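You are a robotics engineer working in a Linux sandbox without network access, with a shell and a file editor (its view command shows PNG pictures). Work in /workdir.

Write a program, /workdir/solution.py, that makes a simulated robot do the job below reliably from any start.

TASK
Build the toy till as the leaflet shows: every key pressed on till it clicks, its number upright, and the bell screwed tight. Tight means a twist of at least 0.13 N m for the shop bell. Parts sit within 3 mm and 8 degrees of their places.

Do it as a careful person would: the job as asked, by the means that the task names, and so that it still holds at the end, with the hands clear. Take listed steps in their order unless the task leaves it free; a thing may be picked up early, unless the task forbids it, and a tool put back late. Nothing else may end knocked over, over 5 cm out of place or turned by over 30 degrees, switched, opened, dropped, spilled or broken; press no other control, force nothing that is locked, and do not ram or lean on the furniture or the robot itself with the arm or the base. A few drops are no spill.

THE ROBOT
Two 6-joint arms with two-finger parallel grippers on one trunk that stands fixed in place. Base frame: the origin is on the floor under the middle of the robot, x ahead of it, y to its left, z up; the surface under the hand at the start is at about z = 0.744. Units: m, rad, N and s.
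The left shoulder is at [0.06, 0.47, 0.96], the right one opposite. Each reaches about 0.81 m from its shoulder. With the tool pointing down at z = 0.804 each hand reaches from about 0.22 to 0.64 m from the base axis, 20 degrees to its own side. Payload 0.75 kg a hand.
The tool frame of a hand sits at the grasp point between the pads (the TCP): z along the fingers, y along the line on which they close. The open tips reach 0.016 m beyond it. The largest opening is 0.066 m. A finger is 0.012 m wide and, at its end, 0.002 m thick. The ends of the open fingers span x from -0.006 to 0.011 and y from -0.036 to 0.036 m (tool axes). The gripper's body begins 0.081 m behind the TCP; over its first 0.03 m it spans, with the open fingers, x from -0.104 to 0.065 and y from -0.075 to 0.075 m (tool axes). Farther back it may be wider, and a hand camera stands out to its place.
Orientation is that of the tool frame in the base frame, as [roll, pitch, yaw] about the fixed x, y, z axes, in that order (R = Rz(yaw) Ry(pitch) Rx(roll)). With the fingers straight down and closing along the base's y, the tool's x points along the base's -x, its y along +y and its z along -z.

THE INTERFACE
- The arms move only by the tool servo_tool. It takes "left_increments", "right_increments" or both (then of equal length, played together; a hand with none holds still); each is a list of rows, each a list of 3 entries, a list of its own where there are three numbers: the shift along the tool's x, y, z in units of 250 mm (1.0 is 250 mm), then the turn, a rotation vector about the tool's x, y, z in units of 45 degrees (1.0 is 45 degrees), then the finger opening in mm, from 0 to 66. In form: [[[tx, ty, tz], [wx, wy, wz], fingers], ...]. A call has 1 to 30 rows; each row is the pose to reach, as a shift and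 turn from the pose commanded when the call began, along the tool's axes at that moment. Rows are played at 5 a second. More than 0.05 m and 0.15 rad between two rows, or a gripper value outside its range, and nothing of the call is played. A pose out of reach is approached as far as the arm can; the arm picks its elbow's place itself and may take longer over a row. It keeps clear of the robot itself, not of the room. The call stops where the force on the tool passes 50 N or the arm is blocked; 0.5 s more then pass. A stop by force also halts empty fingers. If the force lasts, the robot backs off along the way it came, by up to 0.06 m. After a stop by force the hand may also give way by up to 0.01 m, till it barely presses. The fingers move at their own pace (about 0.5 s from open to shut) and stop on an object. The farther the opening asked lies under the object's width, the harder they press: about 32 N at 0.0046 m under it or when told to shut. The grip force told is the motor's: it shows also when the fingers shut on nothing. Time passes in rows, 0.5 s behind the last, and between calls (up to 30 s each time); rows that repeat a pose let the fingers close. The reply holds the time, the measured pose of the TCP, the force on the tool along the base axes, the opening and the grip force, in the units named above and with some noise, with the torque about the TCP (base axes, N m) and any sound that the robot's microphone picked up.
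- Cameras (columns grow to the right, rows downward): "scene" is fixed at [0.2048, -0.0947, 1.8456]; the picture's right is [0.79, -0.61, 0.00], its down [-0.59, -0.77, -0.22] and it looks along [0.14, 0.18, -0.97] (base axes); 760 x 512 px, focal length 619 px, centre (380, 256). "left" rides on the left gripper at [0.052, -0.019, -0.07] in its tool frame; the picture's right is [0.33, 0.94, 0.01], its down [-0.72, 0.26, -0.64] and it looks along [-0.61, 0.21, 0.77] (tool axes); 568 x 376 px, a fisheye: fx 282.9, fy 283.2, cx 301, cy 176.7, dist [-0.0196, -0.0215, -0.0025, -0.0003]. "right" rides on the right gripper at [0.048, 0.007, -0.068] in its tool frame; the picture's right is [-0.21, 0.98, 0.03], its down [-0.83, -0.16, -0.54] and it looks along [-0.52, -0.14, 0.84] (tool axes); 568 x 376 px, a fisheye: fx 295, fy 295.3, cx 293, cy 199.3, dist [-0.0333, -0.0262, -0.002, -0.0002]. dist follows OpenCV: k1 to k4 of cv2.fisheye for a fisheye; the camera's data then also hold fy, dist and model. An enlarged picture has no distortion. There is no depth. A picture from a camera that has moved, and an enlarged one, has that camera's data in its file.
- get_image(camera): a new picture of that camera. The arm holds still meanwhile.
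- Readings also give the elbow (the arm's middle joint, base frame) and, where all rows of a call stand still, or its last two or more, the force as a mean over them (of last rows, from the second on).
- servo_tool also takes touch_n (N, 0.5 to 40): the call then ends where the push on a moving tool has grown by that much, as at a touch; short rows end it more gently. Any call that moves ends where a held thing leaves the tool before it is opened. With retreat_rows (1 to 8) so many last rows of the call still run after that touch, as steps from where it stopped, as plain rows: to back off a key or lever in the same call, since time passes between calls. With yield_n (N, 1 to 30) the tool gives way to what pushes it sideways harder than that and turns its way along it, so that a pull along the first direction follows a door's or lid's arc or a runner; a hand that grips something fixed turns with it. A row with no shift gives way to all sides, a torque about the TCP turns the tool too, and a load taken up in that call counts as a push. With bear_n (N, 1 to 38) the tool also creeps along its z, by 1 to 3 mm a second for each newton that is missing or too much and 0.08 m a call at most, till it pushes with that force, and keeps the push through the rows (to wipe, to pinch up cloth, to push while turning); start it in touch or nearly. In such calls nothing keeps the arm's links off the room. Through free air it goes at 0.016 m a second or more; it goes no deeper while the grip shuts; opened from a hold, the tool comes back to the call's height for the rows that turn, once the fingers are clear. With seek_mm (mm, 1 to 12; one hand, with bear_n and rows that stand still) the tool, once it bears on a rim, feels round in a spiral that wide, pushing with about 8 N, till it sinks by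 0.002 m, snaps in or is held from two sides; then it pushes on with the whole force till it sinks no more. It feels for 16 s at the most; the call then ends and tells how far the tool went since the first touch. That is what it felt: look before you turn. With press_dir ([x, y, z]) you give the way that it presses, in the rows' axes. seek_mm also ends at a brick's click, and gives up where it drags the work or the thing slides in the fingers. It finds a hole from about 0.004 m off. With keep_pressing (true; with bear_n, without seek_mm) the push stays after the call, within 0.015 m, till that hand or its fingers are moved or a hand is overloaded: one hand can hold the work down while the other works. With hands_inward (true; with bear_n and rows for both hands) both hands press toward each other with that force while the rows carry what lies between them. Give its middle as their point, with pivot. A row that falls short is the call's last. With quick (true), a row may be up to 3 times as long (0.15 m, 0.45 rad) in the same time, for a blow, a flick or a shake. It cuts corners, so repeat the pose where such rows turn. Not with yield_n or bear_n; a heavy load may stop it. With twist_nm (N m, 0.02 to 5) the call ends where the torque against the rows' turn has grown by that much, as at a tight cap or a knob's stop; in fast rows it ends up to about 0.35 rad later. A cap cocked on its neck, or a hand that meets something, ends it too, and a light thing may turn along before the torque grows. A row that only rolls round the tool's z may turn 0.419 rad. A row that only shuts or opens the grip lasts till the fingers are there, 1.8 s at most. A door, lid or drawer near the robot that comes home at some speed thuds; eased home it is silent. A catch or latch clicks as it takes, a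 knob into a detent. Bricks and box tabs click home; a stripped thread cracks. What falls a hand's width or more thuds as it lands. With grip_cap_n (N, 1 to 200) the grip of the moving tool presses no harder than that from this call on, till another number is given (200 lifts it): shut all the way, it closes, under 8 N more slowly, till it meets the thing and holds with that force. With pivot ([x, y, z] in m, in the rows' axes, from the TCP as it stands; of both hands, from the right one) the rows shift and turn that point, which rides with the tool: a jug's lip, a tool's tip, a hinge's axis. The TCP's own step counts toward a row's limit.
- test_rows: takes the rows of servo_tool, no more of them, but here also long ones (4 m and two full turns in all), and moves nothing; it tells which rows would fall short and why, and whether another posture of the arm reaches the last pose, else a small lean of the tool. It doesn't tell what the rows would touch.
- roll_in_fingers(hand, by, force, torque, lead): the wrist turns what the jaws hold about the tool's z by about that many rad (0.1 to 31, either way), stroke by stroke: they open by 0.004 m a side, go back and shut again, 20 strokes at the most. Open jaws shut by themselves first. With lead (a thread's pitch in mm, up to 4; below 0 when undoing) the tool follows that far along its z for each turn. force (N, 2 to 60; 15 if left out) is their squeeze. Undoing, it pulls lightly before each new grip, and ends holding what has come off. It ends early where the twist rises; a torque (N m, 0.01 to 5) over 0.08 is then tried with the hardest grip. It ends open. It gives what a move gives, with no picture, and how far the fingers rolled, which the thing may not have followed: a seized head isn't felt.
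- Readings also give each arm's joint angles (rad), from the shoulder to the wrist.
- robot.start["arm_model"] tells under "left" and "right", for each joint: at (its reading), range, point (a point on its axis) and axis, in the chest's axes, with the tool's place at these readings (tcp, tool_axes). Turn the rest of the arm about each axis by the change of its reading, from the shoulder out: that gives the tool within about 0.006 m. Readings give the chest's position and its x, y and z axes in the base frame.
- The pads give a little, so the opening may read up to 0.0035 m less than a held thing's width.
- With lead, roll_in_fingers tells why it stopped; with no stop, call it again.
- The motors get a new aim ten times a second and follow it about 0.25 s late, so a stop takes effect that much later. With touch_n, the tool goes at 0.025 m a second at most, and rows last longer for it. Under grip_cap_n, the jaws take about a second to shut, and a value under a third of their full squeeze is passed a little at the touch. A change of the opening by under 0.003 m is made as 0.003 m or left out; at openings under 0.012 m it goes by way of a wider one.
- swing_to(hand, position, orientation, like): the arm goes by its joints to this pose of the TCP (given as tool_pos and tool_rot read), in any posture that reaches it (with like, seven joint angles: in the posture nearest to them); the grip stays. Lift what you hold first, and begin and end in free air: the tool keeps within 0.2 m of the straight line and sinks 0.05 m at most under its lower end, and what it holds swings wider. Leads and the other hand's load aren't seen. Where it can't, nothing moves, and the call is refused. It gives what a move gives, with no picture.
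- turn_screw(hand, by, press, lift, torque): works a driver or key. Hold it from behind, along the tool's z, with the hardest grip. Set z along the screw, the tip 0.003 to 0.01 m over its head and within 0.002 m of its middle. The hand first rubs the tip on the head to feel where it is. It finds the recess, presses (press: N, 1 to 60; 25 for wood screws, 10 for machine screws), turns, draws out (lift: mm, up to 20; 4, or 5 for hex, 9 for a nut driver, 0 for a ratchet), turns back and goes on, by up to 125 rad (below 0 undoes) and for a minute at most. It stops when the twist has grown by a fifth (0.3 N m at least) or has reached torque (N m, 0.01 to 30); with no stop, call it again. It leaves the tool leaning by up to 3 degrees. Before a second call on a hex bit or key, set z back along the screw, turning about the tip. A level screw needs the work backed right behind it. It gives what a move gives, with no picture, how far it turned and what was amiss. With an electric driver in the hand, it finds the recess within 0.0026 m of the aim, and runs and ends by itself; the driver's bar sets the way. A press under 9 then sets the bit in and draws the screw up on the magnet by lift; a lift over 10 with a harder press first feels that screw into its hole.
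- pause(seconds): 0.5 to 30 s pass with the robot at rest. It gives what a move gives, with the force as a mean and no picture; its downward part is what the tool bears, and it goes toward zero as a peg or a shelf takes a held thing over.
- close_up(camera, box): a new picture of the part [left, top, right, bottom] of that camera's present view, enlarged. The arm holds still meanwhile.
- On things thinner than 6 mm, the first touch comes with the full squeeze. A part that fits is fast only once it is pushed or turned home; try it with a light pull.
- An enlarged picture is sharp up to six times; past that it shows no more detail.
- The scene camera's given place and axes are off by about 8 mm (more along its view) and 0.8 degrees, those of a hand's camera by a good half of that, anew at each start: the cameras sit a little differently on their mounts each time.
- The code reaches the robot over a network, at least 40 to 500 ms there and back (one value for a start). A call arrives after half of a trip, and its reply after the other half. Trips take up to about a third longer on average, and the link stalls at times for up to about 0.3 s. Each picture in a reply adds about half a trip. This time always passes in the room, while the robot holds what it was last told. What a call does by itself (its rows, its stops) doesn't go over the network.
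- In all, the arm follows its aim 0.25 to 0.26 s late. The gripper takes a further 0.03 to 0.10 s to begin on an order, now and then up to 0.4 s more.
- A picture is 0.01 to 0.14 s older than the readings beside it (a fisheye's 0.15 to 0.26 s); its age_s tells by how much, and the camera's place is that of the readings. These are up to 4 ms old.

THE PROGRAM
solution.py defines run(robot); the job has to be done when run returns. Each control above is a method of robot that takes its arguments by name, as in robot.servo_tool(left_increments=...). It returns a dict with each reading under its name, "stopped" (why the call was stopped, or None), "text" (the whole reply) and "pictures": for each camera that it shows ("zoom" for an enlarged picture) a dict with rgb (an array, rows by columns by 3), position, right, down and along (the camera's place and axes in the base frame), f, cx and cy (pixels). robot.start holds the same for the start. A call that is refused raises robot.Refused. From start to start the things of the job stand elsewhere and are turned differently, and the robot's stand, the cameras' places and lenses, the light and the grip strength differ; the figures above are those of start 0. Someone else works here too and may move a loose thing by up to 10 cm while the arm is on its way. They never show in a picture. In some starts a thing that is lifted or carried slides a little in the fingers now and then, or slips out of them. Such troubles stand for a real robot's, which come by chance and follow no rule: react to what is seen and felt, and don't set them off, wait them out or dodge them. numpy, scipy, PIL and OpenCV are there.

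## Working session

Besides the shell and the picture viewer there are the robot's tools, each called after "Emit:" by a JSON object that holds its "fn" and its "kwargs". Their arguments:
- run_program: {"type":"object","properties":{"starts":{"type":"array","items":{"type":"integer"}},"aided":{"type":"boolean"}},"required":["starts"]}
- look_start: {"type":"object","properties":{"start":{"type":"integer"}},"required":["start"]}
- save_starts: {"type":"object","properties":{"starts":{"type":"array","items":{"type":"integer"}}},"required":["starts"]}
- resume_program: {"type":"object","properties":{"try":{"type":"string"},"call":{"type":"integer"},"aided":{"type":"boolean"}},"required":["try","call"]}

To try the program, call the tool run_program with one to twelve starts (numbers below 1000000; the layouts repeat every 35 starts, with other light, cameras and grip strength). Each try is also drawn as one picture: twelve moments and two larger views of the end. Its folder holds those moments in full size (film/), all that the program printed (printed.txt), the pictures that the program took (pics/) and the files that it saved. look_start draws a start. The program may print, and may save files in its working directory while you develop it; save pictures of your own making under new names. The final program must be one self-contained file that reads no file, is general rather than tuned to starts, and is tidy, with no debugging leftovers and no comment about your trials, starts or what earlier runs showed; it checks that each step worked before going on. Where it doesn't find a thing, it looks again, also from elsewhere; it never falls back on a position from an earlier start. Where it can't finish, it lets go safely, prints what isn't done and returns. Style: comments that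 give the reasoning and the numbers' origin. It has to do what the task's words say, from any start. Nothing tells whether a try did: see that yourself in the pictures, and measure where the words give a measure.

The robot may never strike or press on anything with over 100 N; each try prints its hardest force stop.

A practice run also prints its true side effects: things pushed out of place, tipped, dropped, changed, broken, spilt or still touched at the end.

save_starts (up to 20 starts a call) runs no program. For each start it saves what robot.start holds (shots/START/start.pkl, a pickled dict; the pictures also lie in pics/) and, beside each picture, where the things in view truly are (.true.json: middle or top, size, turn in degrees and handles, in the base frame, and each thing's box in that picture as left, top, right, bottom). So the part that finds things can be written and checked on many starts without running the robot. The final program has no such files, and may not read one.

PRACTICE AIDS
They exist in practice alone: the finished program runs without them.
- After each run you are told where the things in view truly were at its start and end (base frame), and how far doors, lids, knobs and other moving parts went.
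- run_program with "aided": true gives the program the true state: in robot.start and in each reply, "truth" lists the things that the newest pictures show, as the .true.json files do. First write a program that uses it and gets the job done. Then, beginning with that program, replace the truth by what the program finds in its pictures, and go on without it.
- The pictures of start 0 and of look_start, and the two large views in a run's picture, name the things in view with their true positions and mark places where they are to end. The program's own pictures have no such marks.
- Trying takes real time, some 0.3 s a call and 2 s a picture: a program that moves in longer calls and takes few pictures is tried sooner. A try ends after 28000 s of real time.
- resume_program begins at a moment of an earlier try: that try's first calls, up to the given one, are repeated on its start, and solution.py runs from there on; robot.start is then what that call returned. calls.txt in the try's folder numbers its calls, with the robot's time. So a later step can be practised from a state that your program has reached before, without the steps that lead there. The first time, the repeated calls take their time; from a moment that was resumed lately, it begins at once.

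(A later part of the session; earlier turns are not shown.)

```bash
cd /workdir && cat src/a_head.py src/b_models.py src/b_parts.py
```

```text
"""Builds the toy till as its leaflet shows."""
import itertools

import cv2
import numpy as np
from scipy.spatial import ConvexHull
from scipy.spatial.transform import Rotation

cv2.setNumThreads(1)
MM, DEG = 1e-3, np.pi / 180
HANDS = ("left", "right")


class Trouble(Exception):
    """A step did not work; the text says what was seen."""


# ---------------------------------------------------------------- geometry

def pose(p=(0, 0, 0), R=np.eye(3)):
    T = np.eye(4)
    T[:3, :3], T[:3, 3] = R, p
    return T


def inv(T):
    return pose(-T[:3, :3].T @ T[:3, 3], T[:3, :3].T)


def apply(T, points):
    return np.asarray(points) @ T[:3, :3].T + T[:3, 3]


def turn(vector):
    return cv2.Rodrigues(np.asarray(vector, float))[0]


def turn_of(R):
    return Rotation.from_matrix(R[:3, :3]).as_rotvec()


def Rx(a):
    return turn([a, 0, 0])


def Ry(a):
    return turn([0, a, 0])


def Rz(a):
    return turn([0, 0, a])


def yaw_of(T):
    return np.arctan2(T[1, 0] - T[0, 1], T[0, 0] + T[1, 1])


def wrap(angle, period=2 * np.pi):
    return (angle + period / 2) % period - period / 2


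def norm(v):
    return np.linalg.norm(v, axis=-1)


def unit(v):
    return np.asarray(v) / norm(v)[..., None]


def shifted(T, by):
    return pose(T[:3, 3] + by, T[:3, :3])


def raised(T, dz):
    return shifted(T, [0, 0, dz])


def nudge(T, step):
    """T moved by a shift and a turn (six numbers) in its own axes."""
    return T @ pose(step[:3], turn(step[3:]))


def step_to(A, B):
    """The six numbers that nudge A onto B."""
    D = inv(A) @ B
    return np.r_[D[:3, 3], turn_of(D)]


# ---------------------------------------------------------------- the kit's shapes

# What tells a colour from its surroundings: weights on the step in log red, green and blue
# across its outline, and a weight on the step's size for colours that may be lighter or darker.
LOOKS = {
    "red": (2, -2, 0, 0), "cream": (-2, 2, 0, 0), "dark": (-2.5, 0, 0, 0), "shade": (-2, -2, 0, 0),
    "blue": (-2, 0, 2, 0), "yellow": (0, 2, -2, 0), "green": (-2.5, 2.5, 0, 0), "screen": (2, 0, -2, 0),
    "brown": (0, 0, 0, 3), "grey": (0, 0, 0, 4),
}


class Solid:
    """A convex piece of a shape, from points in mm. Without a look it only hides or is in the way."""

    def __init__(self, look, *rings, edges=True):
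        self.look, self.edges, self.points = look, edges, np.vstack(rings) * MM
        self.planes = np.unique(ConvexHull(self.points).equations.round(7), axis=0)
        self.middle = (self.points.min(0) + self.points.max(0)) / 2
        self.radius = norm(self.points - self.middle).max()

    def resized(self, scale, shift=0.0):
        return Solid(self.look, (self.points * scale + shift) / MM, edges=self.edges)


def ring(width, depth, z, radius=0.0, x=0.0, y=0.0):
    """A level rectangle with rounded corners."""
    arc = np.linspace(0, np.pi / 2, 4 if radius else 1)
    return np.array([(x + sx * (width / 2 + radius * (np.cos(a) - 1)), y + sy * (depth / 2 + radius * (np.sin(a) - 1)), z)
                     for sx in (1, -1) for sy in (1, -1) for a in arc])


def circle(radius, at, axis=2, middle=(0, 0, 0), count=32):
    a = np.arange(count) * 2 * np.pi / count
    return np.roll(np.c_[radius * np.cos(a), radius * np.sin(a), np.full(count, at)], axis + 1, 1) + middle


def block(look, width, depth, low, high, radius=0.0, x=0.0, y=0.0, edges=True, bevel=0.0):
    top = ring(width - 2 * bevel, depth - 2 * bevel, high, max(radius - bevel, 0), x, y)
    return Solid(look, ring(width, depth, low, radius, x, y), ring(width, depth, high - bevel, radius, x, y), top, edges=edges)


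def lathed(look, profile, axis=2, middle=(0, 0, 0), edges=True):
    """A round solid from (radius, place along the axis) pairs."""
    count = 32 if max(profile)[0] > 10 else 16
    return Solid(look, *[circle(radius, at, axis, middle, count) for radius, at in profile], edges=edges)


def edge_points(solids, spacing=8 * MM):
    """Points along the edges of solids, for telling what they would touch."""
    ends = np.vstack([s.points[ConvexHull(s.points).simplices[:, [0, 1, 1, 2, 2, 0]].reshape(-1, 2)] for s in solids])
    points = np.vstack([s.points for s in solids] + [np.linspace(a, b, 2 + int(norm(b - a) / spacing)) for a, b in ends])
    return points[np.unique(np.rint(points / spacing), axis=0, return_index=True)[1]]


# Sizes are in mm at the kit's middle size; all parts grow or shrink by one factor, found at the start.
# They are the parts' own, measured from camera pictures. The till's frame: x to the right,
# y to the back, z up from the middle of its underside. A part in its place has the same axes.
DECK, STEM_TOP, SLOT_TOP, SOCKET_TOP, STUD_TOP, FORK_TOP, SILL = 50.0, 58.1, 61.45, 63.5, 71.0, 77.6, 6.0
KEY_ROWS = ("789", "456", "1230")                    # the leaflet's view from above, back row first
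STEMS = {name: ((-84, -48, -12, 26)[column], 13.9 - 36 * row)
         for row, names in enumerate(KEY_ROWS) for column, name in enumerate(names)}
STEMS["total"] = (26, -4.1)
SLOTS = {"brown": (-64.1, 26), "silver": (-34.1, 30), "gold": (-4.1, 34)}     # y, and the coin's diameter
SOCKET, STUD, FORKS = (-48, 59.9), (10, 57.9), (78, 51.9)


def till_solids():
    solids = [Solid("red", ring(217, 161, 0, 1), ring(220, 164, 2.8, 2), ring(220, 164, 48.1, 2), ring(216.6, 160.6, 49.8, 1)),
              block("cream", 146.5, 110.6, 49.8, DECK, 5.3, -29, -22)]
    solids += [block("dark", 8.75, 35.65 if name == "total" else 8.75, DECK, STEM_TOP, 0, *at) for name, at in STEMS.items()]
    solids += [block("dark", size + 0.7, 5.63, SLOT_TOP, SLOT_TOP + 0.02, 0, 80, y) for y, size in SLOTS.values()]
    solids += [block("red", 4, 27, 49.8, FORK_TOP, 0, FORKS[0] + dx, FORKS[1], False) for dx in (-20, 20)]
    return solids + [block("red", 44, 84, 49.8, SLOT_TOP, 3, 80, -34, False),
                     block("red", 26, 26, 49.8, SOCKET_TOP, 3, *SOCKET, False), block(None, 9, 9, 49.8, STUD_TOP, 3, *STUD)]


def finger(side):
    """One finger at zero opening, in the tool's frame: the tapered end, whose outline is fitted, and its root."""
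    flip = np.array([1, side, 1])
    tip = np.array([(x, y, 16.3) for x in (-1.7, 8.3) for y in (0, 1.7)]) * flip
    waist = np.array([(-13.8, 3.3, -18), (17, 3.3, -18), (-13, 17, -18), (15, 17.1, -18)]) * flip
    return [Solid("dark", tip, waist),
            Solid("dark", waist, ring(58, 21, -42, 0, 0, 15) * flip, ring(58, 20, -58, 0, 0, 16) * flip,
                  ring(40, 19, -77, 0, 0, 16.5) * flip, edges=False)]


TILL = till_solids()
FINGERS = {side: finger(side) for side in (1, -1)}
FINGERTIP = np.array([3.3, 0, 16.3]) * MM            # midway between the ends of the fingers
GRIPPER = [block(None, 44, 152, -101, -77), block(None, 64, 64, -220, -85, 0, -6),          # rail, motors
           Solid(None, ring(16, 46, -94, 0, -96), ring(80, 46, -118, 0, -76), ring(50, 46, -140, 0, -62))]
FINGER_POINTS = np.vstack([FINGERS[1][0].points, edge_points(FINGERS[1][:1], 6 * MM), edge_points(FINGERS[1][1:], 14 * MM)])
GRIPPER_POINTS, CAMERA_POINTS = edge_points(GRIPPER, 20 * MM), edge_points([block(None, 30, 30, -26, 8, 6, 4)], 12 * MM)


# The printed signs as pen strokes: x,y in mm on the key's top, strokes parted by semicolons.
STROKES = {
    "0": "0,5 2,4 3,1 3,-1 2,-4 0,-5 -2,-4 -3,-1 -3,1 -2,4 0,5; -4,-7.3 4,-7.3",
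    "1": "-2,3 0,5 0,-5; -2,-5 2,-5",
    "2": "-3,3 -2,5 1,5 3,3 2,0 -2,-3 -3,-5 3,-5",
    "3": "-3,3 -1,5 1,5 3,3 2,1 0,0 2,-1 3,-3 1,-5 -1,-5 -3,-3",
    "4": "2,-5 2,5 1,5 -3.5,-2.7 3.5,-2.7",
    "5": "2.5,5 -2,5 -3,0 0,1 2,0 3,-2 2,-4.5 0,-5 -3,-4",
    "6": "3,4 1,5 -1,5 -3,1 -3,-2 -1,-5 1,-5 3,-2 2,1 -1,1 -3,-1; -4,-7.3 4,-7.3",
    "7": "-3,5 3,5 0,-1 -1,-5",
    "8": "0,0 2,1 3,3 1,5 -1,5 -3,3 -2,1 2,-1 3,-3 1,-5 -1,-5 -3,-3 -2,-1 0,0; -4,-7.3 4,-7.3",
    "9": "-3,-4 -1,-5 1,-5 3,-1 3,2 1,5 -1,5 -3,2 -2,-1 1,-1 3,1; -4,-7.3 4,-7.3",
    "total": "-4.5,2.6 4.5,2.6; -4.5,-2.6 4.5,-2.6",
}
X, Y, Z = np.eye(3)


def sign_image(name):
    """The sign at 2 px a mm, 18 mm square."""
    image = np.zeros((144, 144), np.float32)
    for stroke in STROKES[name].split(";"):
        points = np.array([pair.split(",") for pair in stroke.split()], float)
        cv2.polylines(image, [np.int32(points * 8 + 72)], False, 1, 10 if points[0, 1] < -7 else 16)
    return cv2.GaussianBlur(cv2.resize(image, (36, 36), interpolation=cv2.INTER_AREA), (0, 0), 0.8)


SIGNS = {name: sign_image(name) for name in STROKES}


def turns(axis, count, flip=None):
    """Equal turns about an axis; with flip, each also after a half turn about that other axis."""
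    flips = [np.eye(3)] if flip is None else [np.eye(3), turn(flip * np.pi)]
    return np.array([pose(R=turn(axis * 2 * np.pi * k / count) @ F) for F in flips for k in range(count)])


class Part:
    """One piece of the kit: its shape, how it is held, where it belongs, and where it is.

    grips: (point, closing axis, width, how far the fingertips pass the point), in mm;
    twins: turns that leave it as good as it was; lookalikes: turns that leave its outline as it was;
    rests: the ways it can lie, as (turn, the yaw after which that repeats), the usual one first.
    """

    def __init__(self, name, colour, scale, solids, place, grips, rests, twins=turns(Z, 1), lookalikes=turns(Z, 1)):
        self.name, self.colour, self.scale = name, colour, scale
        self.solids = [solid.resized(scale) for solid in solids]
        self.points = np.vstack([solid.points for solid in self.solids])
        self.points = self.points[ConvexHull(self.points).vertices]
        self.middle = (self.points.min(0) + self.points.max(0)) / 2
        self.radius = norm(self.points - self.middle).max()
        self.place = pose(np.array(place) * MM * scale)
        self.twins, self.lookalikes = twins, lookalikes
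        # A grasp is the tool's pose in the part's frame: each grip from every side, but no two that twins make alike.
        self.grasps, self.widths = np.zeros((0, 4, 4)), []
        for (point, axis, width, beyond), way, angle in itertools.product(grips, (1, -1), np.arange(0, 360, 7.5)):
            R = turn(axis * angle * DEG) @ np.c_[np.cross(way * axis, -Z if axis[2] == 0 else Y), way * axis, -Z if axis[2] == 0 else Y]
            grasp = pose((point + R[:, 2] * beyond) * MM * scale - R @ FINGERTIP, R)
            if not np.any(np.abs((twins @ grasp)[:, None] - self.grasps).max((2, 3)) < 1e-6):
                self.grasps, self.widths = np.r_[self.grasps, [grasp]], np.r_[self.widths, width * MM * scale]
        self.rests = [(pose([0, 0, -(self.points @ R[2]).min()], R), period * DEG) for R, period in rests]
        self.pose, self.score, self.sure, self.done = None, 0.0, False, False

    def __str__(self):
        return f"key {self.name}" if self.name in STEMS else f"{self.name} coin" if self.name in SLOTS else self.name


def kit(scale):
    """The parts, in the leaflet's order."""
    level, on_side, on_end = np.eye(3), Rx(90 * DEG), Ry(90 * DEG)
    parts = [Part("till", "red", scale, TILL, (0, 0, 0),
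                  [((*STEMS[name], 55), axis, 8.75, 3) for name, axis in (("total", X), ("9", X), ("9", Y), ("6", X), ("6", Y))],
                  [(level, 360)])]

    shape = [block("yellow", 150, 112, 3, 34, 5.5), block("yellow", 150, 112, 2, 3, 1.5), block(None, 146, 108, 0, 2),
             lathed("blue", ((6.4, -56), (9.1, -72.5), (6.6, -77.5)), 1, (0, 0, 18))]
    shape += [block("shade", 45.5, 103.2, 34, 34.02, 0, x) for x in (-48.85, 0, 48.85)]
    grips = [((x, y, 20), X, 3, 4) for x in (-24.4, 24.4) for y in (-28, 0, 28)]
    grips += [((x, y, 22), Y, 4, 3) for x, y in ((-49, -54), (49, -54), (0, 54))]
    parts.append(Part("drawer", "yellow", scale, shape, (0, -26, SILL), grips, [(level, 360)]))

    dome = [(17 * np.cos(a), 4 + 13 * np.sin(a)) for a in np.linspace(0, 1.4, 6)]
    shape = [lathed("grey", ((17, -7), (17, 4))), lathed("grey", dome, edges=False),
             lathed("grey", ((3, 16), (3, 21.5), (2, 23)), edges=False)]
    parts.append(Part("bell", "grey", scale, shape, (*STUD, 62.6), [((0, 0, 0), Y, 34, 3.5)],
                      [(level, 1), (on_side, 360), (Rx(140 * DEG), 360)], turns(Z, 24)))

    for name in [*"".join(KEY_ROWS), "total"]:
        colour = "green" if name == "total" else "blue" if name in "789" else "yellow" if name in "456" else "grey"
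        shape = [block(colour, 21, 57 if name == "total" else 21, -7.5, 7.5, 3, bevel=1)]
        common = name, colour, scale, shape, (*STEMS[name], DECK + 7.5)
        if name == "total":
            parts.append(Part(*common, [((0, 0, 0), X, 21, 3.5), ((0, 0, 0), Y, 57, 3.5)], [(level, 180), (on_end, 180)],
                              turns(Z, 2), turns(Z, 2, X)))
        else:
            parts.append(Part(*common, [((0, 0, 0), axis, 21, 3.5) for axis in (X, Y)], [(level, 90), (on_side, 180)],
                              lookalikes=turns(Z, 4, X)))

    for name, colour in (("brown", "brown"), ("silver", "grey"), ("gold", "yellow")):
        y, r = SLOTS[name][0], SLOTS[name][1] / 2
        shape = [lathed(colour, ((r - 0.7, -2.5), (r, -1.8), (r, 1.8), (r - 0.7, 2.5)), 1)]
        parts.append(Part(name, colour, scale, shape, (80, y, DECK + r), [((0, 0, 0), Y, 5, -2.5), ((0, 0, 0), X, 2 * r, -2.5)],
                          [(level, 180), (on_side, 1)], turns(Y, 48, Z)))

    shape = [lathed("grey", ((15.8, -16), (15.8, 16)), 0), lathed("blue", ((3, -28), (3.9, -27), (3.9, 27), (3, 28)), 0)]
    parts.append(Part("roll", "grey", scale, shape, (*FORKS, 68.6), [((0, 0, 0), Y, 31.6, 7)], [(level, 180)], turns(X, 2, Z)))

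    shape = [Solid("grey", ring(19, 19, -21.4, 1), ring(22, 22, -19.9, 1.8), ring(22, 22, 17.3, 1.8), ring(19, 19, 18.8, 1)),
             block("grey", 14, 14, -33, -21.4), block("grey", 14, 14, 18.8, 33, bevel=2)]
    parts.append(Part("post", "grey", scale, shape, (*SOCKET, SOCKET_TOP + 21.4), [((0, 0, 3), Y, 22, 6)],
                      [(level, 90), (on_side, 360)], turns(Z, 4)))

    shape = [block("blue", 84, 24, -20, 20, 3, bevel=1.5)]
    parts.append(Part("display", "blue", scale, shape, (*SOCKET, SOCKET_TOP + 60.2), [((0, 0, 0), Y, 24, 3), ((0, 0, 0), Z, 40, 3)],
                      [(level, 180), (on_side, 180), (on_end, 180)], lookalikes=turns(Z, 2, X)))
    return {part.name: part for part in parts}
```

```bash
cd /workdir && cat src/c_vision.py src/d_kin.py
```

```text
# ---------------------------------------------------------------- fitting shapes to pictures

class Picture:
    """An enlarged (so undistorted) picture, with the best estimate of its camera's pose."""

    def __init__(self, data, camera_pose, fingers=()):
        self.rgb, self.pose, self.fingers = data["rgb"], camera_pose, list(fingers)
        self.f, self.centre = data["f"], np.array([data["cx"], data["cy"]]) - 0.5
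        self.size = np.array(self.rgb.shape[1::-1])
        # In logarithms, light and colour cast drop out of the step across an edge.
        self.log = np.log(cv2.GaussianBlur(self.rgb.astype(np.float32), (0, 0), 0.7) + 12)
        self.blurs = {}

    def blurred(self, sigma):
        if sigma not in self.blurs:
            self.blurs[sigma] = cv2.GaussianBlur(self.log, (0, 0), sigma)
        return self.blurs[sigma]

    def forget(self):
        """Drops the image and keeps its geometry."""
        self.rgb = self.log = self.blurs = None

    def pixels(self, points):
        """Pixels of points given in the camera's frame."""
        return points[..., :2] / np.maximum(points[..., 2:], MM) * self.f + self.centre

    def rays(self, pixels):
        flat = (pixels - self.centre) / self.f
        return np.concatenate([flat, np.ones_like(flat[..., :1])], -1)

    def inside(self, pixels, margin=0):
        return np.all((pixels >= margin) & (pixels <= self.size - 1 - margin), -1)


def sample(image, pixels):
    flat = pixels.reshape(pixels.shape[0], -1, 2).astype(np.float32)
    out = cv2.remap(image, flat, None, cv2.INTER_LINEAR, borderMode=cv2.BORDER_REPLICATE)
    return out.reshape(pixels.shape[:-1] + image.shape[2:])


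def first_hits(rays, bodies):
    """Depth and number of the first solid on each camera ray; bodies are (solids, pose)."""
    depth, which, count = np.full(len(rays), np.inf), np.full(len(rays), -1), 0
    for solids, T in bodies:
        origin, ways = inv(T)[:3, 3], rays @ T[:3, :3]
        along = unit(ways)
        for solid in solids:
            to = solid.middle - origin
            near = np.flatnonzero(to @ to - (along @ to) ** 2 < solid.radius ** 2)
            if len(near):
                rate = ways[near] @ solid.planes[:, :3].T + 1e-15
                t = -(solid.planes[:, :3] @ origin + solid.planes[:, 3]) / rate
                enter, leave = np.where(rate < 0, t, 0).max(1), np.where(rate > 0, t, np.inf).min(1)
                hit = (enter < leave) & (enter < depth[near])
                depth[near[hit]], which[near[hit]] = enter[hit], count
            count += 1
    return depth, which


def outline(pic, body, others, spacing):
    """Points on the visible outlines of a body's solids: model points, picture normals, owners."""
    solids, T = body
    points, normals, owners = [np.zeros((0, 3))], [np.zeros((0, 2))], [np.zeros(0, int)]
    for k, solid in enumerate(solids):
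        corners = apply(T, solid.points)
        if solid.look is None or corners[:, 2].min() < 5 * MM:
            continue
        px = pic.pixels(corners)
        a = cv2.convexHull(px.astype(np.float32), returnPoints=False)[:, 0]
        b = np.roll(a, -1)
        length = norm(px[b] - px[a]) + 1e-9
        ends = np.cumsum(length)
        at = np.arange(spacing / 2, min(ends[-1], 4000 * spacing), spacing)
        side = np.searchsorted(ends, at)
        a, b, share = a[side], b[side], 1 - (ends[side] - at) / length[side]
        share = share * corners[a, 2] / (share * corners[a, 2] + (1 - share) * corners[b, 2])
        points.append(solid.points[a] + share[:, None] * (solid.points[b] - solid.points[a]))
        normals.append((px[b] - px[a])[:, ::-1] * [1, -1] / length[side, None])
        owners.append(np.full(len(at), k))
    points, normals, owners = np.vstack(points), np.vstack(normals), np.concatenate(owners)
    keep = pic.inside(pic.pixels(apply(T, points)), 4)
    points, normals, owners = points[keep], normals[keep], owners[keep]
    seen = apply(T, points)
    px, n = pic.pixels(seen), len(points)
    bodies = [body] + list(others)
    depth, which = first_hits(pic.rays(np.vstack([px - 1.5 * normals, px + 3 * normals])), bodies)
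    looks = np.array([s.look or "" for b in bodies for s in b[0]] + ["behind"])
    # An edge counts where its own colour lies inside, and outside another one that is no nearer.
    keep = (looks[which[:n]] == looks[owners]) & (looks[which[n:]] != looks[owners])
    keep &= depth[n:] > seen[:, 2] * (1 - 12 / pic.f) - MM
    keep &= np.array([s.edges for s in solids])[owners]
    return points[keep], normals[keep], owners[keep]


def edge_strength(step, weights):
    """How well colour steps (inside less outside) suit each point's look; 1 is a clear edge."""
    shape = (len(weights),) + (1,) * (step.ndim - 2)
    signed = np.sum(step * weights[:, :3].reshape(*shape, 3), -1)
    return signed + weights[:, 3].reshape(shape) * norm(step)


def best_shift(pic, px, normals, weights, reach):
    """The shift of the whole outline, up to reach pixels, that puts it on the clearest edges."""
    some = slice(None, None, max(1, len(px) // 160))
    px, normals, weights = px[some], normals[some], weights[some]
    grain = max(reach / 14, 1.5)
    log = pic.blurred(0.75 * 1.5 ** round(np.log(grain / 1.5) / np.log(1.5)))
    line = np.arange(-round(reach / grain), round(reach / grain) + 1) * grain
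    shifts = np.stack(np.meshgrid(line, line), -1).reshape(-1, 2)
    at, side = px[:, None] + shifts, grain * normals[:, None]
    strength = edge_strength(sample(log, at - side) - sample(log, at + side), weights)
    score = np.mean(np.clip(strength, -0.5, 1.5) * pic.inside(at), 0)
    score *= 1 - 0.15 * (norm(shifts) / reach) ** 2
    return shifts[score.argmax()], grain, score.max()


def edge_peaks(pic, px, normals, weights, reach):
    """Offsets and strengths of the edges met along each normal, within reach pixels."""
    line = np.arange(-reach - 3, reach + 4)
    at = px[:, None] + line[:, None] * normals[:, None]
    along = normals[:, None, ::-1] * [-1, 1]
    profile = sum(sample(pic.log, at + k * along) for k in (-1.5, 0, 1.5)) / 3
    step = (profile[:, :-4] + profile[:, 1:-3] - profile[:, 3:-1] - profile[:, 4:]) / 2
    strength = edge_strength(step, weights)
    a, b, c = strength[:, :-2], strength[:, 1:-1], strength[:, 2:]
    peak = (b >= a) & (b > c) & (b > 0.35) & pic.inside(at[:, 3:-3], 2)
    offsets = line[3:-3] + np.clip(0.5 * (a - c) / np.minimum(a - 2 * b + c, -1e-9), -0.5, 0.5)
    return offsets, np.where(peak, np.minimum(b, 1.5), 0)


class Fit:
    """A shape's pose in the camera's frame, the share of its outline found, and how sure the pose is."""

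    def __init__(self, T, share=0.0, information=np.zeros((6, 6)), found=None):
        self.T, self.share, self.information, self.found = T, share, information, found


def belief(spread, axes=np.eye(3)):
    """A prior from standard deviations of shift and turn in a frame in which the shape has these axes."""
    both = np.kron(np.eye(2), axes[:3, :3])
    return both.T @ np.diag(1 / np.square(spread)) @ both


def fit_shape(pic, solids, guess, prior, reach, others=(), slack=0.25 * MM):
    """Moves the guessed pose till the shape's outlines lie on the picture's edges.

    prior: how sure the guess is (inverse covariance of shift and turn in the shape's axes);
    reach: how far off the guess may be, across the view; others: bodies that may hide it.
    """
    T = guess
    points, normals, owners = outline(pic, (solids, T), others, 7)
    if len(points) < 12:
        return Fit(guess)
    looks = np.array([LOOKS.get(s.look, (0, 0, 0, 0)) for s in solids])
    seen = apply(T, points)
    per_m = pic.f / np.median(seen[:, 2])
    fine = max(slack * per_m, 0.7)
    shift, grain, _ = best_shift(pic, pic.pixels(seen), normals, looks[owners], reach * per_m)
    T = shifted(T, np.r_[shift / per_m, 0])
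    wide = max(2.5 * grain, 4 * fine)
    for widths in ([wide, wide, wide * 0.7], np.geomspace(wide * 0.6, 1.5 * fine, 4), [1.5 * fine, fine, fine]):
        points, normals, owners = outline(pic, (solids, T), others, 6)
        if len(points) < 12:
            return Fit(guess)
        start = pic.pixels(apply(T, points))
        offsets, strengths = edge_peaks(pic, start, normals, looks[owners], int(2.5 * widths[0]) + 1)
        rows = np.arange(len(points))
        for width in widths:
            seen = apply(T, points)
            misses = offsets - np.sum((pic.pixels(seen) - start) * normals, 1)[:, None]
            merit = strengths * np.exp(-0.5 * (misses / (1.5 * width)) ** 2)
            best = merit.argmax(1)
            miss, weight = misses[rows, best], np.minimum(merit[rows, best], 1)
            slope = np.c_[normals, -np.sum(normals * seen[:, :2], 1) / seen[:, 2]] * pic.f / seen[:, 2:]
            slope = slope @ T[:3, :3]
            J = np.c_[slope, np.cross(points, slope)]
            # Neighbouring points err alike, so about four of them count as one reading.
            Jw = J * (weight / (4 * width * fine))[:, None]
            information = Jw.T @ J
            T = nudge(T, np.linalg.solve(information + prior, Jw.T @ miss + prior @ step_to(T, guess)))
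    good = (strengths[rows, best] > 0) & (np.abs(miss) < 2 * fine)
    found = points, normals, owners, start + offsets[rows, best, None] * normals, good
    return Fit(T, good.mean(), information, found)


# ---------------------------------------------------------------- kinematics and calibration

MOVING = [0, 1, 3, 4, 5, 6]          # the third of the seven joint readings is a fixed dummy
AXIS = [2, 1, 1, 2, 1, 2]            # each joint's axis in its own link's frame
# Well inside the joints' ranges, and clear of the straight wrist, where the posture may flip.
LOW = np.array([-2.0, -1.2, 0.25, -1.9, 0.30, -2.9])
HIGH = np.array([2.0, 1.19, 2.75, 1.9, 2.10, 2.9])


class Chain:
    """One arm's kinematics, from the robot's own model, with the errors found by calibration."""

    def __init__(self, start, hand):
        model = start["arm_model"][hand]
        shoulder, elbow, wrist = (np.array(model["point"][i]) for i in (1, 3, 5))
        self.shoulder = shoulder + start["chest position"]
        self.sign = np.where(np.array(AXIS) == 2, np.sign(model["axis"][0][2]), 1)
        self.upper, self.fore, self.hand = norm(elbow - shoulder), norm(wrist - elbow), norm(model["tcp"] - wrist)
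        self.crank = np.arctan2(np.cross(model["axis"][1], [0, 0, 1]) @ (elbow - shoulder), (elbow - shoulder)[2]) - model["at"][1]
        self.lens = {k: v for k, v in start["pictures"][hand].items() if k != "rgb"}
        self.frame_size = start["pictures"][hand]["rgb"].shape[1::-1]
        self.told_mount = self.mount = inv(told_pose(start, hand)) @ told_camera(self.lens)
        self.offsets = np.zeros(6)

    def links(self, q):
        steps = [self.shoulder, (0, 0, 0), self.upper * np.array([np.sin(self.crank), 0, np.cos(self.crank)]),
                 (0, 0, self.fore), (0, 0, 0), (0, 0, self.hand)]
        joints = [pose(p, turn(np.eye(3)[axis] * a)) for p, axis, a in zip(steps, AXIS, q)]
        return list(itertools.accumulate(joints, np.matmul))

    def fk(self, q):
        return self.links(q)[-1]

    def jacobian(self, q, point=None):
        links = self.links(q)
        axes = np.array([T[:3, axis] for T, axis in zip(links, AXIS)])
        places = np.array([T[:3, 3] for T in links])
        return np.vstack([np.cross(axes, (places[-1] if point is None else point) - places).T, axes.T])

    def ik_many(self, poses, spare=0.0):
        """Elbow-up joint angles for an array of tool poses, and which of them are within reach."""
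        w = poses[:, :3, 3] - self.hand * poses[:, :3, 2] - self.shoulder
        a, b, d = self.upper, self.fore, norm(w)
        q0 = np.arctan2(w[:, 1], w[:, 0])
        q1 = (np.arctan2(norm(w[:, :2]), w[:, 2]) - self.crank
              - np.arccos(np.clip((a * a + d * d - b * b) / (2 * a * d), -1, 1)))
        q2 = np.pi + self.crank - np.arccos(np.clip((a * a + b * b - d * d) / (2 * a * b), -1, 1))
        # The rows of the tool's rotation, taken back through the waist's turn and the forearm's pitch.
        c0, s0, c, s = (f(angle)[:, None] for angle in (q0, q1 + q2) for f in (np.cos, np.sin))
        x, y, z = poses[:, :3, :3].transpose(1, 0, 2)
        x, y = c0 * x + s0 * y, c0 * y - s0 * x
        x, z = c * x - s * z, s * x + c * z
        q = np.c_[q0, q1, q2, np.arctan2(y[:, 2], x[:, 2]), np.arccos(np.clip(z[:, 2], -1, 1)), np.arctan2(z[:, 1], -z[:, 0])]
        return q, (d < a + b - 6 * MM - spare) & np.all((q > LOW + 5 * spare) & (q < HIGH - 5 * spare), 1)

    def ik(self, T, spare=0.0):
        q, ok = self.ik_many(T[None], spare)
        return q[0] if ok[0] else None


def told_pose(reply, hand):
    return pose(reply[hand + "_tool_pos"], Rotation.from_euler("xyz", reply[hand + "_tool_rot"]).as_matrix())


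def told_camera(data):
    return pose(data["position"], Rotation.from_matrix(np.c_[data["right"], data["down"], data["along"]]).as_matrix())


def calibrate(chains, sightings, finger_views, till):
    """Finds the joint offsets, the cameras' mounts, the kit's scale and the till's pose.

    sightings: (hand, joint readings, Fit of the till at scale 1); finger_views: hand -> Fit of the tool.
    """
    def whitener(fit, shift, angle):
        covariance = np.linalg.inv(fit.information + np.eye(6)) + np.diag([shift ** 2] * 3 + [angle ** 2] * 3)
        return np.linalg.inv(np.linalg.cholesky(covariance))

    # Play in the gears adds about 0.6 mm and 2.5 mrad that no constant offset explains.
    seen = [(hand, q, fit.T, whitener(fit, 0.6 * MM, 0.0025)) for hand, q, fit in sightings]
    fingers = [(hand, fit.T, whitener(fit, 0.2 * MM, 0.004)) for hand, fit in finger_views.items()]
    spread = np.r_[np.tile([0.05] * 6 + [0.006] * 3 + [0.007] * 3, 2), 0.1, 0.1, 0.015, 0.3, 0.06]

    def unpack(x):
        arms = {hand: (x[12 * k:12 * k + 6], nudge(chains[hand].told_mount, x[12 * k + 6:12 * k + 12]))
                for k, hand in enumerate(HANDS)}
        return arms, nudge(till, np.r_[x[24:27], 0, 0, x[27]]), 1 + x[28]

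    def misses(x):
        arms, T, scale = unpack(x)
        out = [x / spread]
        for hand, q, view, white in seen:
            camera = chains[hand].fk(q + arms[hand][0]) @ arms[hand][1]
            out.append(white @ step_to(T, camera @ pose(view[:3, 3] * scale, view[:3, :3])))
        out += [white @ step_to(np.eye(4), arms[hand][1] @ view) for hand, view, white in fingers]
        return np.concatenate(out)

    x = np.zeros(len(spread))
    for _ in range(4):
        r = misses(x)
        J = np.array([(misses(x + d) - r) / 1e-6 for d in np.eye(len(x)) * 1e-6]).T
        x -= np.linalg.lstsq(J, r)[0]
    arms, T, scale = unpack(x)
    for hand in HANDS:
        chains[hand].offsets, chains[hand].mount = arms[hand]
    return T, scale, np.sqrt(np.mean(misses(x) ** 2))
```

```bash
cd /workdir && cat src/e_arm.py src/g_cell.py
```

```text
# ---------------------------------------------------------------- moving an arm

OPEN = 66 * MM
REST = np.array([0, -0.35, 1.95, 0, 1.35, 0])        # folded up over its own side, clear of the other arm
DOWN = np.diag([-1.0, 1, -1])        # fingers down, camera on the robot's side


class Arm:
    """Drives one arm in joint space. q is where the motors are; adding the offsets gives the true angles."""

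    def __init__(self, robot, hand):
        self.robot, self.hand, self.chain = robot, hand, Chain(robot.start, hand)
        self.read(robot.start)
        self.aim, self.aim_known, self.opening = self.q.copy(), False, OPEN
        self.part = self.held = None                 # what it holds, and that part's pose in the tool's frame
        # A joint rests short of its aim by sag * lever + friction * direction (rad); both are learnt on the way.
        self.habit = np.array([[0, 5], [42, 12], [38, 6.5], [0, 2.7], [0, 2.2], [0, 3.5]]) * 1e-3
        self.doubt = np.array([np.diag([s, f]) for s, f in zip([0, 12, 12, 10, 10, 0], [2, 4, 3, 1.5, 1.5, 2])]) ** 2 * 1e-6

    def read(self, reply):
        self.reply = reply
        self.q = self.chain.ik_many(told_pose(reply, self.hand)[None])[0][0]
        self.gap = reply[self.hand + "_finger_gap"]
        return reply

    @property
    def angles(self):
        return self.q + self.chain.offsets

    @property
    def tool(self):
        return self.chain.fk(self.angles)

    def hull(self, opening):
        """Points on the fingers, the gripper and its camera, in the tool's frame."""
        finger = FINGER_POINTS + [0, opening / 2, 0]
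        return np.vstack([finger, finger * [1, -1, 1], GRIPPER_POINTS, CAMERA_POINTS + self.chain.mount[:3, 3]])

    def near(self, T):
        """Joint angles for the pose; where it is out of reach, for one drawn back toward the rest pose."""
        step = step_to(T, self.chain.fk(np.r_[self.chain.ik_many(T[None])[0][0, 0], REST[1:]])) * [1, 1, 1, 0, 0, 0]
        angles, ok = self.chain.ik_many(np.array([nudge(T, step * s) for s in np.linspace(0, 0.5, 26)]), -4 * MM)
        return angles[ok.argmax()].clip(LOW - 0.02, HIGH + 0.02)

    def strain(self, poses):
        """How ill each tool pose suits the arm: 0 is easy; infinite where it, or 4 cm over it, is out of reach."""
        q, ok = self.chain.ik_many(poses, 4 * MM)
        above = poses.copy()
        above[:, 2, 3] += 0.04
        ok &= self.chain.ik_many(above, 2 * MM)[1]
        return np.where(ok, np.sum(((2 * q - LOW - HIGH) / (HIGH - LOW)) ** 6, 1) * 0.5 + 0.02 * q[:, 5] ** 2, np.inf)

    def levers(self, q):
        """How fast the arm's weight, taken to sit in the wrist, rises with each joint (m per rad)."""
        return self.chain.jacobian(q, apply(self.chain.fk(q), [0, 0, -0.13]))[2]

    def lead(self, q, direction):
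        return self.habit[:, 0] * self.levers(q) + self.habit[:, 1] * direction

    def learn(self, direction):
        features = np.c_[self.levers(self.q), direction]
        for j in np.flatnonzero(np.abs(direction) > 0.99):
            gain = self.doubt[j] @ features[j]
            gain /= features[j] @ gain + 0.003 ** 2
            self.habit[j] += gain * np.clip(self.aim[j] - self.q[j] - self.habit[j] @ features[j], -0.01, 0.01)
            self.doubt[j] += np.diag([0.001, 0.0003]) ** 2 - np.outer(gain, features[j] @ self.doubt[j])

    def rows(self, aims):
        back = inv(self.chain.fk(self.aim))
        steps = [back @ self.chain.fk(aim) for aim in aims]
        return [[list(D[:3, 3] / 0.25), list(turn_of(D) / (45 * DEG)), float(self.opening / MM)] for D in steps]

    def play(self, aims, **options):
        """Sends joint aims as rows, in calls that turn less than half a turn. Tells why it stopped, if it did."""
        aims = list(aims)
        while aims:
            turned = np.cumsum(np.abs(np.diff([self.aim] + aims[:30], axis=0)).sum(1))
            count = max(1, np.searchsorted(turned, 3.0))
            part, aims = aims[:count], aims[count:]
            reply = self.read(self.robot.servo_tool(**{self.hand + "_increments": self.rows(part)}, **options))
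            self.aim = np.array(part[-1])
            if reply["stopped"]:
                self.lose_aim()
                return reply["stopped"]
        return None

    def lose_aim(self):
        """After a stop the robot has changed its aim by itself; the next swing sets it anew."""
        self.aim, self.aim_known = self.q + self.lead(self.q, 0), False

    def check(self, stopped):
        if stopped:
            raise Trouble(f"the {self.hand} arm was stopped: {stopped}")

    def swing(self, angles):
        q = angles - self.chain.offsets
        aim = q + self.lead(q, np.clip((q - self.q) / 0.005, -1, 1))
        T = self.chain.fk(aim)
        reply = self.read(self.robot.swing_to(
            hand=self.hand, position=list(T[:3, 3]), like=list(np.insert(aim * self.chain.sign, 2, 0)),
            orientation=list(Rotation.from_matrix(T[:3, :3]).as_euler("xyz"))))
        self.aim, self.aim_known = aim, True
        if reply["stopped"]:
            self.lose_aim()

    def follow(self, waypoints, speed=0.3, learn=True, **options):
        """Goes through true joint angles at up to speed m/s, easing in and out, leading sag and friction."""
        qs = np.array([self.q] + [w - self.chain.offsets for w in waypoints])
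        tools = [self.chain.fk(q) for q in qs]
        steps = np.array([step_to(A, B) for A, B in zip(tools, tools[1:])])
        turns = np.maximum(norm(steps[:, 3:]), np.abs(np.diff(qs, axis=0)).max(1))
        way = np.r_[0, np.cumsum(np.maximum(norm(steps[:, :3]), 0.18 * turns) + 1e-9)]
        count = int(np.ceil(way[-1] / (0.2 * speed))) + 2
        pace = np.minimum(1, np.minimum(np.arange(1, count + 1) / 2, (np.arange(count, 0, -1) - 0.5) / 3))
        aims, last, direction = [], self.q, np.zeros(6)
        for s in way[-1] * np.cumsum(pace) / pace.sum():
            q = np.array([np.interp(s, way, column) for column in qs.T])
            direction, last = np.clip(direction + (q - last) / 0.002, -1, 1), q
            aims.append(q + self.lead(q, direction))
        stopped = self.play(aims + aims[-1:], quick=speed > 0.1, **options)
        if learn and not stopped and self.aim_known:
            self.learn(direction * (np.abs(qs[-1] - qs[0]) > 0.015))
        return stopped

    def line(self, T, speed=0.1, **options):
        """Takes the tool straight to the true pose T."""
        step = step_to(self.tool, T)
        shares = np.linspace(0, 1, 2 + int(norm(step[:3]) / 0.01))[1:]
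        angles, ok = self.chain.ik_many(np.array([nudge(self.tool, step * s) for s in shares]), -4 * MM)
        if not ok.all():
            raise Trouble(f"the {self.hand} hand can't reach that far")
        return self.follow(angles, speed, **options)

    def trim(self, T):
        """One small move of those joints that are off the true pose T; the others are left at rest."""
        miss = self.chain.ik_many(T[None])[0][0] - self.angles
        effect = np.abs(miss) * np.maximum(norm(self.chain.jacobian(self.q)[:2].T), 0.05)
        direction = np.sign(miss) * (effect > 0.2 * MM)
        lead = self.lead(self.q, direction)
        # A joint that stands although it is pulled harder than its usual friction needs more still.
        lead = np.where((self.aim - self.q - lead) * direction > 0, self.aim - self.q, lead)
        aim = self.q + miss * np.abs(direction) + lead
        return self.play([self.aim + (aim - self.aim) * s for s in (0.65, 1, 1)])

    def grip(self, opening, rows=1, **options):
        self.opening = float(np.clip(opening, 0, OPEN))
        return self.play([self.aim] * rows, **options)

    def fingers(self):
        """The fingers as bodies in the camera's frame."""
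        return [(FINGERS[side], inv(self.chain.mount) @ pose([0, side * self.gap / 2, 0])) for side in (1, -1)]

    def look(self, points):
        """An enlarged picture that holds these points of the room, as far as the camera sees them."""
        lens, size = self.chain.lens, np.array(self.chain.frame_size)
        seen = apply(inv(self.tool @ self.chain.mount), points)
        angle = np.minimum(np.arctan2(norm(seen[:, :2]), seen[:, 2]), 52 * DEG)
        bent = angle * (1 + angle[:, None] ** [2, 4, 6, 8] @ lens["dist"])
        px = unit(seen[:, :2] + 1e-9) * bent[:, None] * lens["f"] + [lens["cx"], lens["cy"]]
        low, high = np.clip(px.min(0), 0, size - 60), np.clip(px.max(0), 60, size)
        box = [int(v) for v in (*low, *np.maximum(high, low + 60))]
        data = self.robot.close_up(camera=self.hand, box=box)["pictures"]["zoom"]
        self.q = self.chain.ik_many((told_camera(data) @ inv(self.chain.told_mount))[None])[0][0]
        return Picture(data, self.tool @ self.chain.mount, self.fingers())

    def look_at(self, point, radius):
        camera = self.tool @ self.chain.mount
        across = np.linalg.svd([point - camera[:3, 3]])[2][1:]
        return self.look(point + circle(radius, 0, count=12)[:, :2] @ across)


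# ---------------------------------------------------------------- the work cell

def lookout(arm, target, distance, lean, spin, side=0.0):
    """The tool's pose that shows a point just beside the fingertips, from so far away.

    lean tips the fingers away from the shoulder, side tips them sideways, spin turns the wrist.
    """
    away = target - arm.chain.shoulder
    R = Rz(np.arctan2(away[1], away[0])) @ Ry(-lean) @ Rx(side) @ Rz(spin) @ DOWN
    camera = arm.chain.mount[:3, 3]
    return pose(target - R @ (camera + distance * unit([-0.25, -2 * camera[1], 1])), R)


CELL, CORNER, GRID = 2 * MM, np.array([-0.1, -0.9]), (550, 900)      # the map of the table: a cell's size, origin, cells
LOOKOUTS = [(x, y) for k, y in enumerate((0.53, 0.32, 0.11)) for x in (0.29, 0.47, 0.65)[::(-1) ** k]]
ROBOT = [block(None, 560, 1300, 0, 832, 0, -100)] + [block(None, 190, 190, 0, 1030, 60, 50, y) for y in (-470, 470)]


def cells_of(points):
    index = np.clip(np.rint((points[..., :2] - CORNER) / CELL).astype(int), 0, np.array(GRID) - 1)
    return index[..., 0], index[..., 1]


def disc(radius):
    return cv2.getStructuringElement(cv2.MORPH_ELLIPSE, (2 * round(radius / CELL) + 1,) * 2)


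def stamp(grid, points, value):
    """Fills the cells under the convex hull of the points."""
    cv2.fillConvexPoly(grid, cv2.convexHull(np.int32(np.stack(cells_of(points)[::-1], -1))), float(value))
    return grid


class Cell:
    """What is known of the table, the till and the parts, and the means to look at them."""

    def __init__(self, robot):
        self.robot = robot
        self.arms = {hand: Arm(robot, hand) for hand in HANDS}
        self.table, self.scale = 0.744, 1.0          # the task's rough height, until measured
        self.parts, self.busy = {}, None
        self.floor = self.clutter = None             # maps: where there is table; how high other things stand

    @property
    def till(self):
        return self.parts["till"]

    def bodies(self, but=(), seen_from=np.eye(4)):
        return [(p.solids, inv(seen_from) @ p.pose) for p in self.parts.values() if p.pose is not None and p not in but]

    def hiding(self, pic, but):
        return pic.fingers + self.bodies(but, pic.pose)

    def heights(self, but=()):
        """The map of the highest known thing over each cell."""
        grid = np.full(GRID, self.table, np.float32)
        pieces = [apply(T, solid.points) for solids, T in self.bodies(but) + [(ROBOT, np.eye(4))] for solid in solids]
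        for points in sorted(pieces, key=lambda p: p[:, 2].max()):
            stamp(grid, points, points[:, 2].max())
        return grid

    def travel(self, arm, target, speed=0.3):
        """Takes the tool, with what it holds, to a pose: by the lowest arch that clears everything."""
        if self.busy not in (None, arm.hand):
            other = self.arms[self.busy]
            self.travel(other, other.chain.fk(REST))
        self.busy = arm.hand
        points = np.vstack([arm.hull(arm.gap)] + ([apply(arm.held, edge_points(arm.part.solids[:1]))] if arm.part else []))
        heights = cv2.dilate(np.maximum(self.heights([arm.part]), self.clutter), disc(8 * MM))
        ends, best = (arm.tool, target), (np.inf, None)
        for rise in np.arange(0, 0.27, 0.03):
            top = min(T[2, 3] for T in ends) + rise
            stops = [arm.angles] + [arm.near(raised(T, max(0, top - T[2, 3]))) for T in ends] + [arm.near(target)]
            path = np.vstack([np.linspace(a, b, 2 + int(np.abs(a - b).max() / 0.04)) for a, b in zip(stops, stops[1:])])
            clouds = np.array([apply(arm.chain.fk(q), points) for q in path])
            dips = np.maximum(heights[cells_of(clouds)] + 15 * MM - clouds[..., 2], 0).sum(1)
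            # Near its two ends the tool may be as close to things as it is at these.
            near_end = np.min([norm(clouds[..., :2] - clouds[k, :, :2]).max(1) for k in (0, -1)], 0) < 6 * MM
            best = min(best, (np.max(dips * ~near_end) + 0.01 * rise, stops), key=lambda b: b[0])
            if best[0] <= 0.01 * rise:
                break
        arm.check(arm.follow(best[1][1:], speed))

    def view_from(self, arm, point, distance, spin=0.0, side=0.0, lean=-10 * DEG):
        """Takes an empty hand to where it sees the point, leaning no more than its reach needs."""
        views = np.array([lookout(arm, point, distance, lean + more * DEG, spin, side) for more in range(0, 70, 4)])
        clouds = np.array([apply(T, arm.hull(OPEN)) for T in views])
        heights = cv2.dilate(np.maximum(self.heights(), self.clutter), disc(0.015))
        ok = arm.chain.ik_many(views, 0.01)[1] & np.all(clouds[..., 2] > heights[cells_of(clouds)] + 0.02, 1)
        if ok.any():
            arm.opening = OPEN
            self.travel(arm, views[ok][0])
        return ok.any()

    def nearest_arm(self, point):
        return min(self.arms.values(), key=lambda arm: norm(point - arm.chain.shoulder) - 0.1 * (arm.hand == self.busy))

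    def look_round(self, arm, point, wanted, fallen=False):
        """Takes a wide picture, and a closer one of each patch in it that may be a wanted part."""
        view = Overview(arm.look_at(point, 0.18), self.table)
        for colour in ("yellow", "blue", "green", "brown", "grey"):
            open_ = [part for part in wanted if part.score < SURE]
            for pixel, length in list(view.patches(colour, self.bodies(open_, view.pic.pose))):
                candidates = [part for part in open_ if part.colour == colour and part.score < SURE
                              and 0.4 * part.radius < length < 2 * part.radius + 0.025]
                if candidates:
                    spot = on_level(view.pic, pixel, self.table + 0.015)
                    pic = arm.look_at(spot, 1.6 * max(part.radius for part in candidates) + 0.015)
                    others = self.hiding(pic, [part for part in wanted if part.score < SURE])
                    score, T, sure, part = identify(pic, spot, length, self.table, candidates, others, fallen)
                    note("identify", colour, spot, length, part.name, score)
                    if score > part.score:
                        part.pose, part.score, part.sure = T, score, sure
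        return view

    def survey(self):
        """Looks over the whole table for the parts, for bare table, and for what else stands there."""
        self.clutter, views = np.full(GRID, self.table + 0.12, np.float32), []
        for arm in self.arms.values():
            for x, y in LOOKOUTS:
                point = np.array([x, y * np.sign(arm.chain.shoulder[1]), self.table])
                if self.view_from(arm, point, 0.38):
                    views.append(self.look_round(arm, point, list(self.parts.values())[1:]))
                    views[-1].pic.forget()
        self.map_table(views)

    def map_table(self, views):
        """Table is where any view shows it. Wood, card and paper stand where none does, as high as no view sees past."""
        shape = np.array(GRID) // 2
        ground = np.c_[CORNER + (np.indices(shape).reshape(2, -1).T + 0.25) * 2 * CELL, np.full(shape.prod(), self.table)]
        bare = np.any([view.shows(view.bare, ground) for view in views], 0)
        known = [view.covered(self.bodies((), view.pic.pose), 3) & ~view.hidden for view in views]
        stuff = ~bare & np.any([view.shows(view.stuff & ~mask, ground) for view, mask in zip(views, known)], 0)
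        tops = np.full(stuff.sum(), 0.2)
        for level in (0.16, 0.12, 0.09, 0.07, 0.055, 0.04, 0.03, 0.02, 0.01):
            points = ground[stuff] + [0, 0, level]
            for view, mask in zip(views, known):
                tops[view.shows(view.bare | (mask & (level > 0.05)), points)] = level
        clutter = np.zeros(len(ground), np.float32)
        clutter[stuff] = tops
        clutter = cv2.morphologyEx(clutter.reshape(shape), cv2.MORPH_OPEN, np.ones((3, 3)))
        self.clutter = np.float32(self.table) + clutter.repeat(2, 0).repeat(2, 1)
        floor = np.uint8(bare.reshape(shape).repeat(2, 0).repeat(2, 1))
        for part in self.parts.values():
            if part.pose is not None:
                stamp(floor, apply(part.pose, part.points), 1)
        self.floor = (cv2.morphologyEx(floor, cv2.MORPH_CLOSE, disc(0.024)) > 0) & (self.clutter < self.table + MM)

    def first_sight(self, arm):
        """The till's fit from a high lookout over the middle of the table, or from beside that."""
        side = np.sign(arm.chain.shoulder[1])
        for x, y in ((0.5, 0), (0.5, -0.15 * side), (0.5, 0.15 * side), (0.6, 0), (0.35, 0)):
            for lean in np.arange(15, 60, 5) * DEG:
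                angles = arm.chain.ik(lookout(arm, np.array([x, y, self.table]), 0.46, lean, 0), 0.01)
                if angles is not None:
                    arm.swing(angles)
                    pic = arm.look_at(np.array([x, y, self.table]), 0.36)
                    fit = find_till(pic, self.table)
                    if fit.share > 0.7:
                        return pic.pose @ fit.T
                    break
        raise Trouble("the till is not to be seen")

    def measure_up(self):
        """Each hand looks at its fingers and, from varied postures, at the till; that calibrates both arms."""
        sightings, finger_views = [], {hand: Fit(None) for hand in HANDS}
        for arm in self.arms.values():
            arm.swing(REST)
        for hand, arm in self.arms.items():
            till = self.first_sight(arm)
            for distance, lean, spin, side in ((0.38, 25, -120, 10), (0.25, 0, -70, -20), (0.36, 50, -25, 20), (0.25, 0, 0, 0),
                                               (0.40, 20, 35, -25), (0.25, 10, 80, 20), (0.30, 40, 130, -10)):
                middle = apply(till, [0, 0, DECK * MM])
                views = [lookout(arm, middle, distance, (lean + more) * DEG, spin * DEG, side * DEG) for more in range(0, 45, 5)]
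                angles, ok = arm.chain.ik_many(np.array(views), 0.02)
                ok &= np.array([apply(T, FINGERTIP)[2] for T in views]) > self.table + 0.125
                if not ok.any():
                    continue
                arm.follow([angles[ok][0]])
                pic = arm.look(apply(till, TILL[0].points * 1.25))
                fit = Fit(inv(pic.pose) @ till)
                for reach, slack in ((0.05, 2 * MM), (0.012, MM), (0.003, 0.25 * MM)):
                    fit = fit_shape(pic, TILL, fit.T, belief([0.03] * 3 + [0.1] * 3), reach, pic.fingers, slack)
                if fit.share < 0.75:
                    fit = find_till(pic, till[2, 3])
                if fit.share > 0.75:
                    sightings.append((hand, arm.q, fit))
                    till = pic.pose @ fit.T
                if finger_views[hand].share < 0.97:
                    finger_views[hand] = max(self.see_fingers(arm), finger_views[hand], key=lambda f: f.share)
                    arm.chain.mount = inv(finger_views[hand].T)
            if sum(s[0] == hand for s in sightings) < 4 or finger_views[hand].share < 0.85:
                raise Trouble(f"the {hand} camera could not be calibrated")
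            arm.follow([REST])
        chains = {hand: arm.chain for hand, arm in self.arms.items()}
        till, self.scale, misfit = calibrate(chains, sightings, finger_views, pose([*till[:2, 3], self.table], Rz(yaw_of(till))))
        self.parts, self.table = kit(self.scale), till[2, 3]
        self.till.pose, self.till.score, self.till.sure = till, 1.0, True
        note("calibrated", len(sightings), self.scale, misfit, till, [c.offsets * 1e3 for c in chains.values()])
        if misfit > 2.5:
            raise Trouble("the views of the till don't agree")

    @staticmethod
    def see_fingers(arm):
        pic = arm.look_at(apply(arm.tool, FINGERTIP / 2), 0.058)
        solids = [s.resized(1, [0, side * arm.gap / 2, 0]) for side in (1, -1) for s in FINGERS[side]]
        fits = []
        for depth in (-9 * MM, 0, 9 * MM):           # only the short tips tell the depth, so start from several
            fit = Fit(inv(nudge(arm.chain.told_mount, [0, 0, depth, 0, 0, 0])))
            for reach, slack in ((0.015, MM), (0.003, 0.4 * MM), (0.001, 0.15 * MM)):
                guess = pose(fit.T[:3, 3], arm.chain.told_mount[:3, :3].T)
                fit = fit_shape(pic, solids, guess, belief([0.01] * 3 + [0.007] * 3), reach, slack=slack)
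            fits.append(fit)
        return max(fits, key=lambda f: f.share)
```

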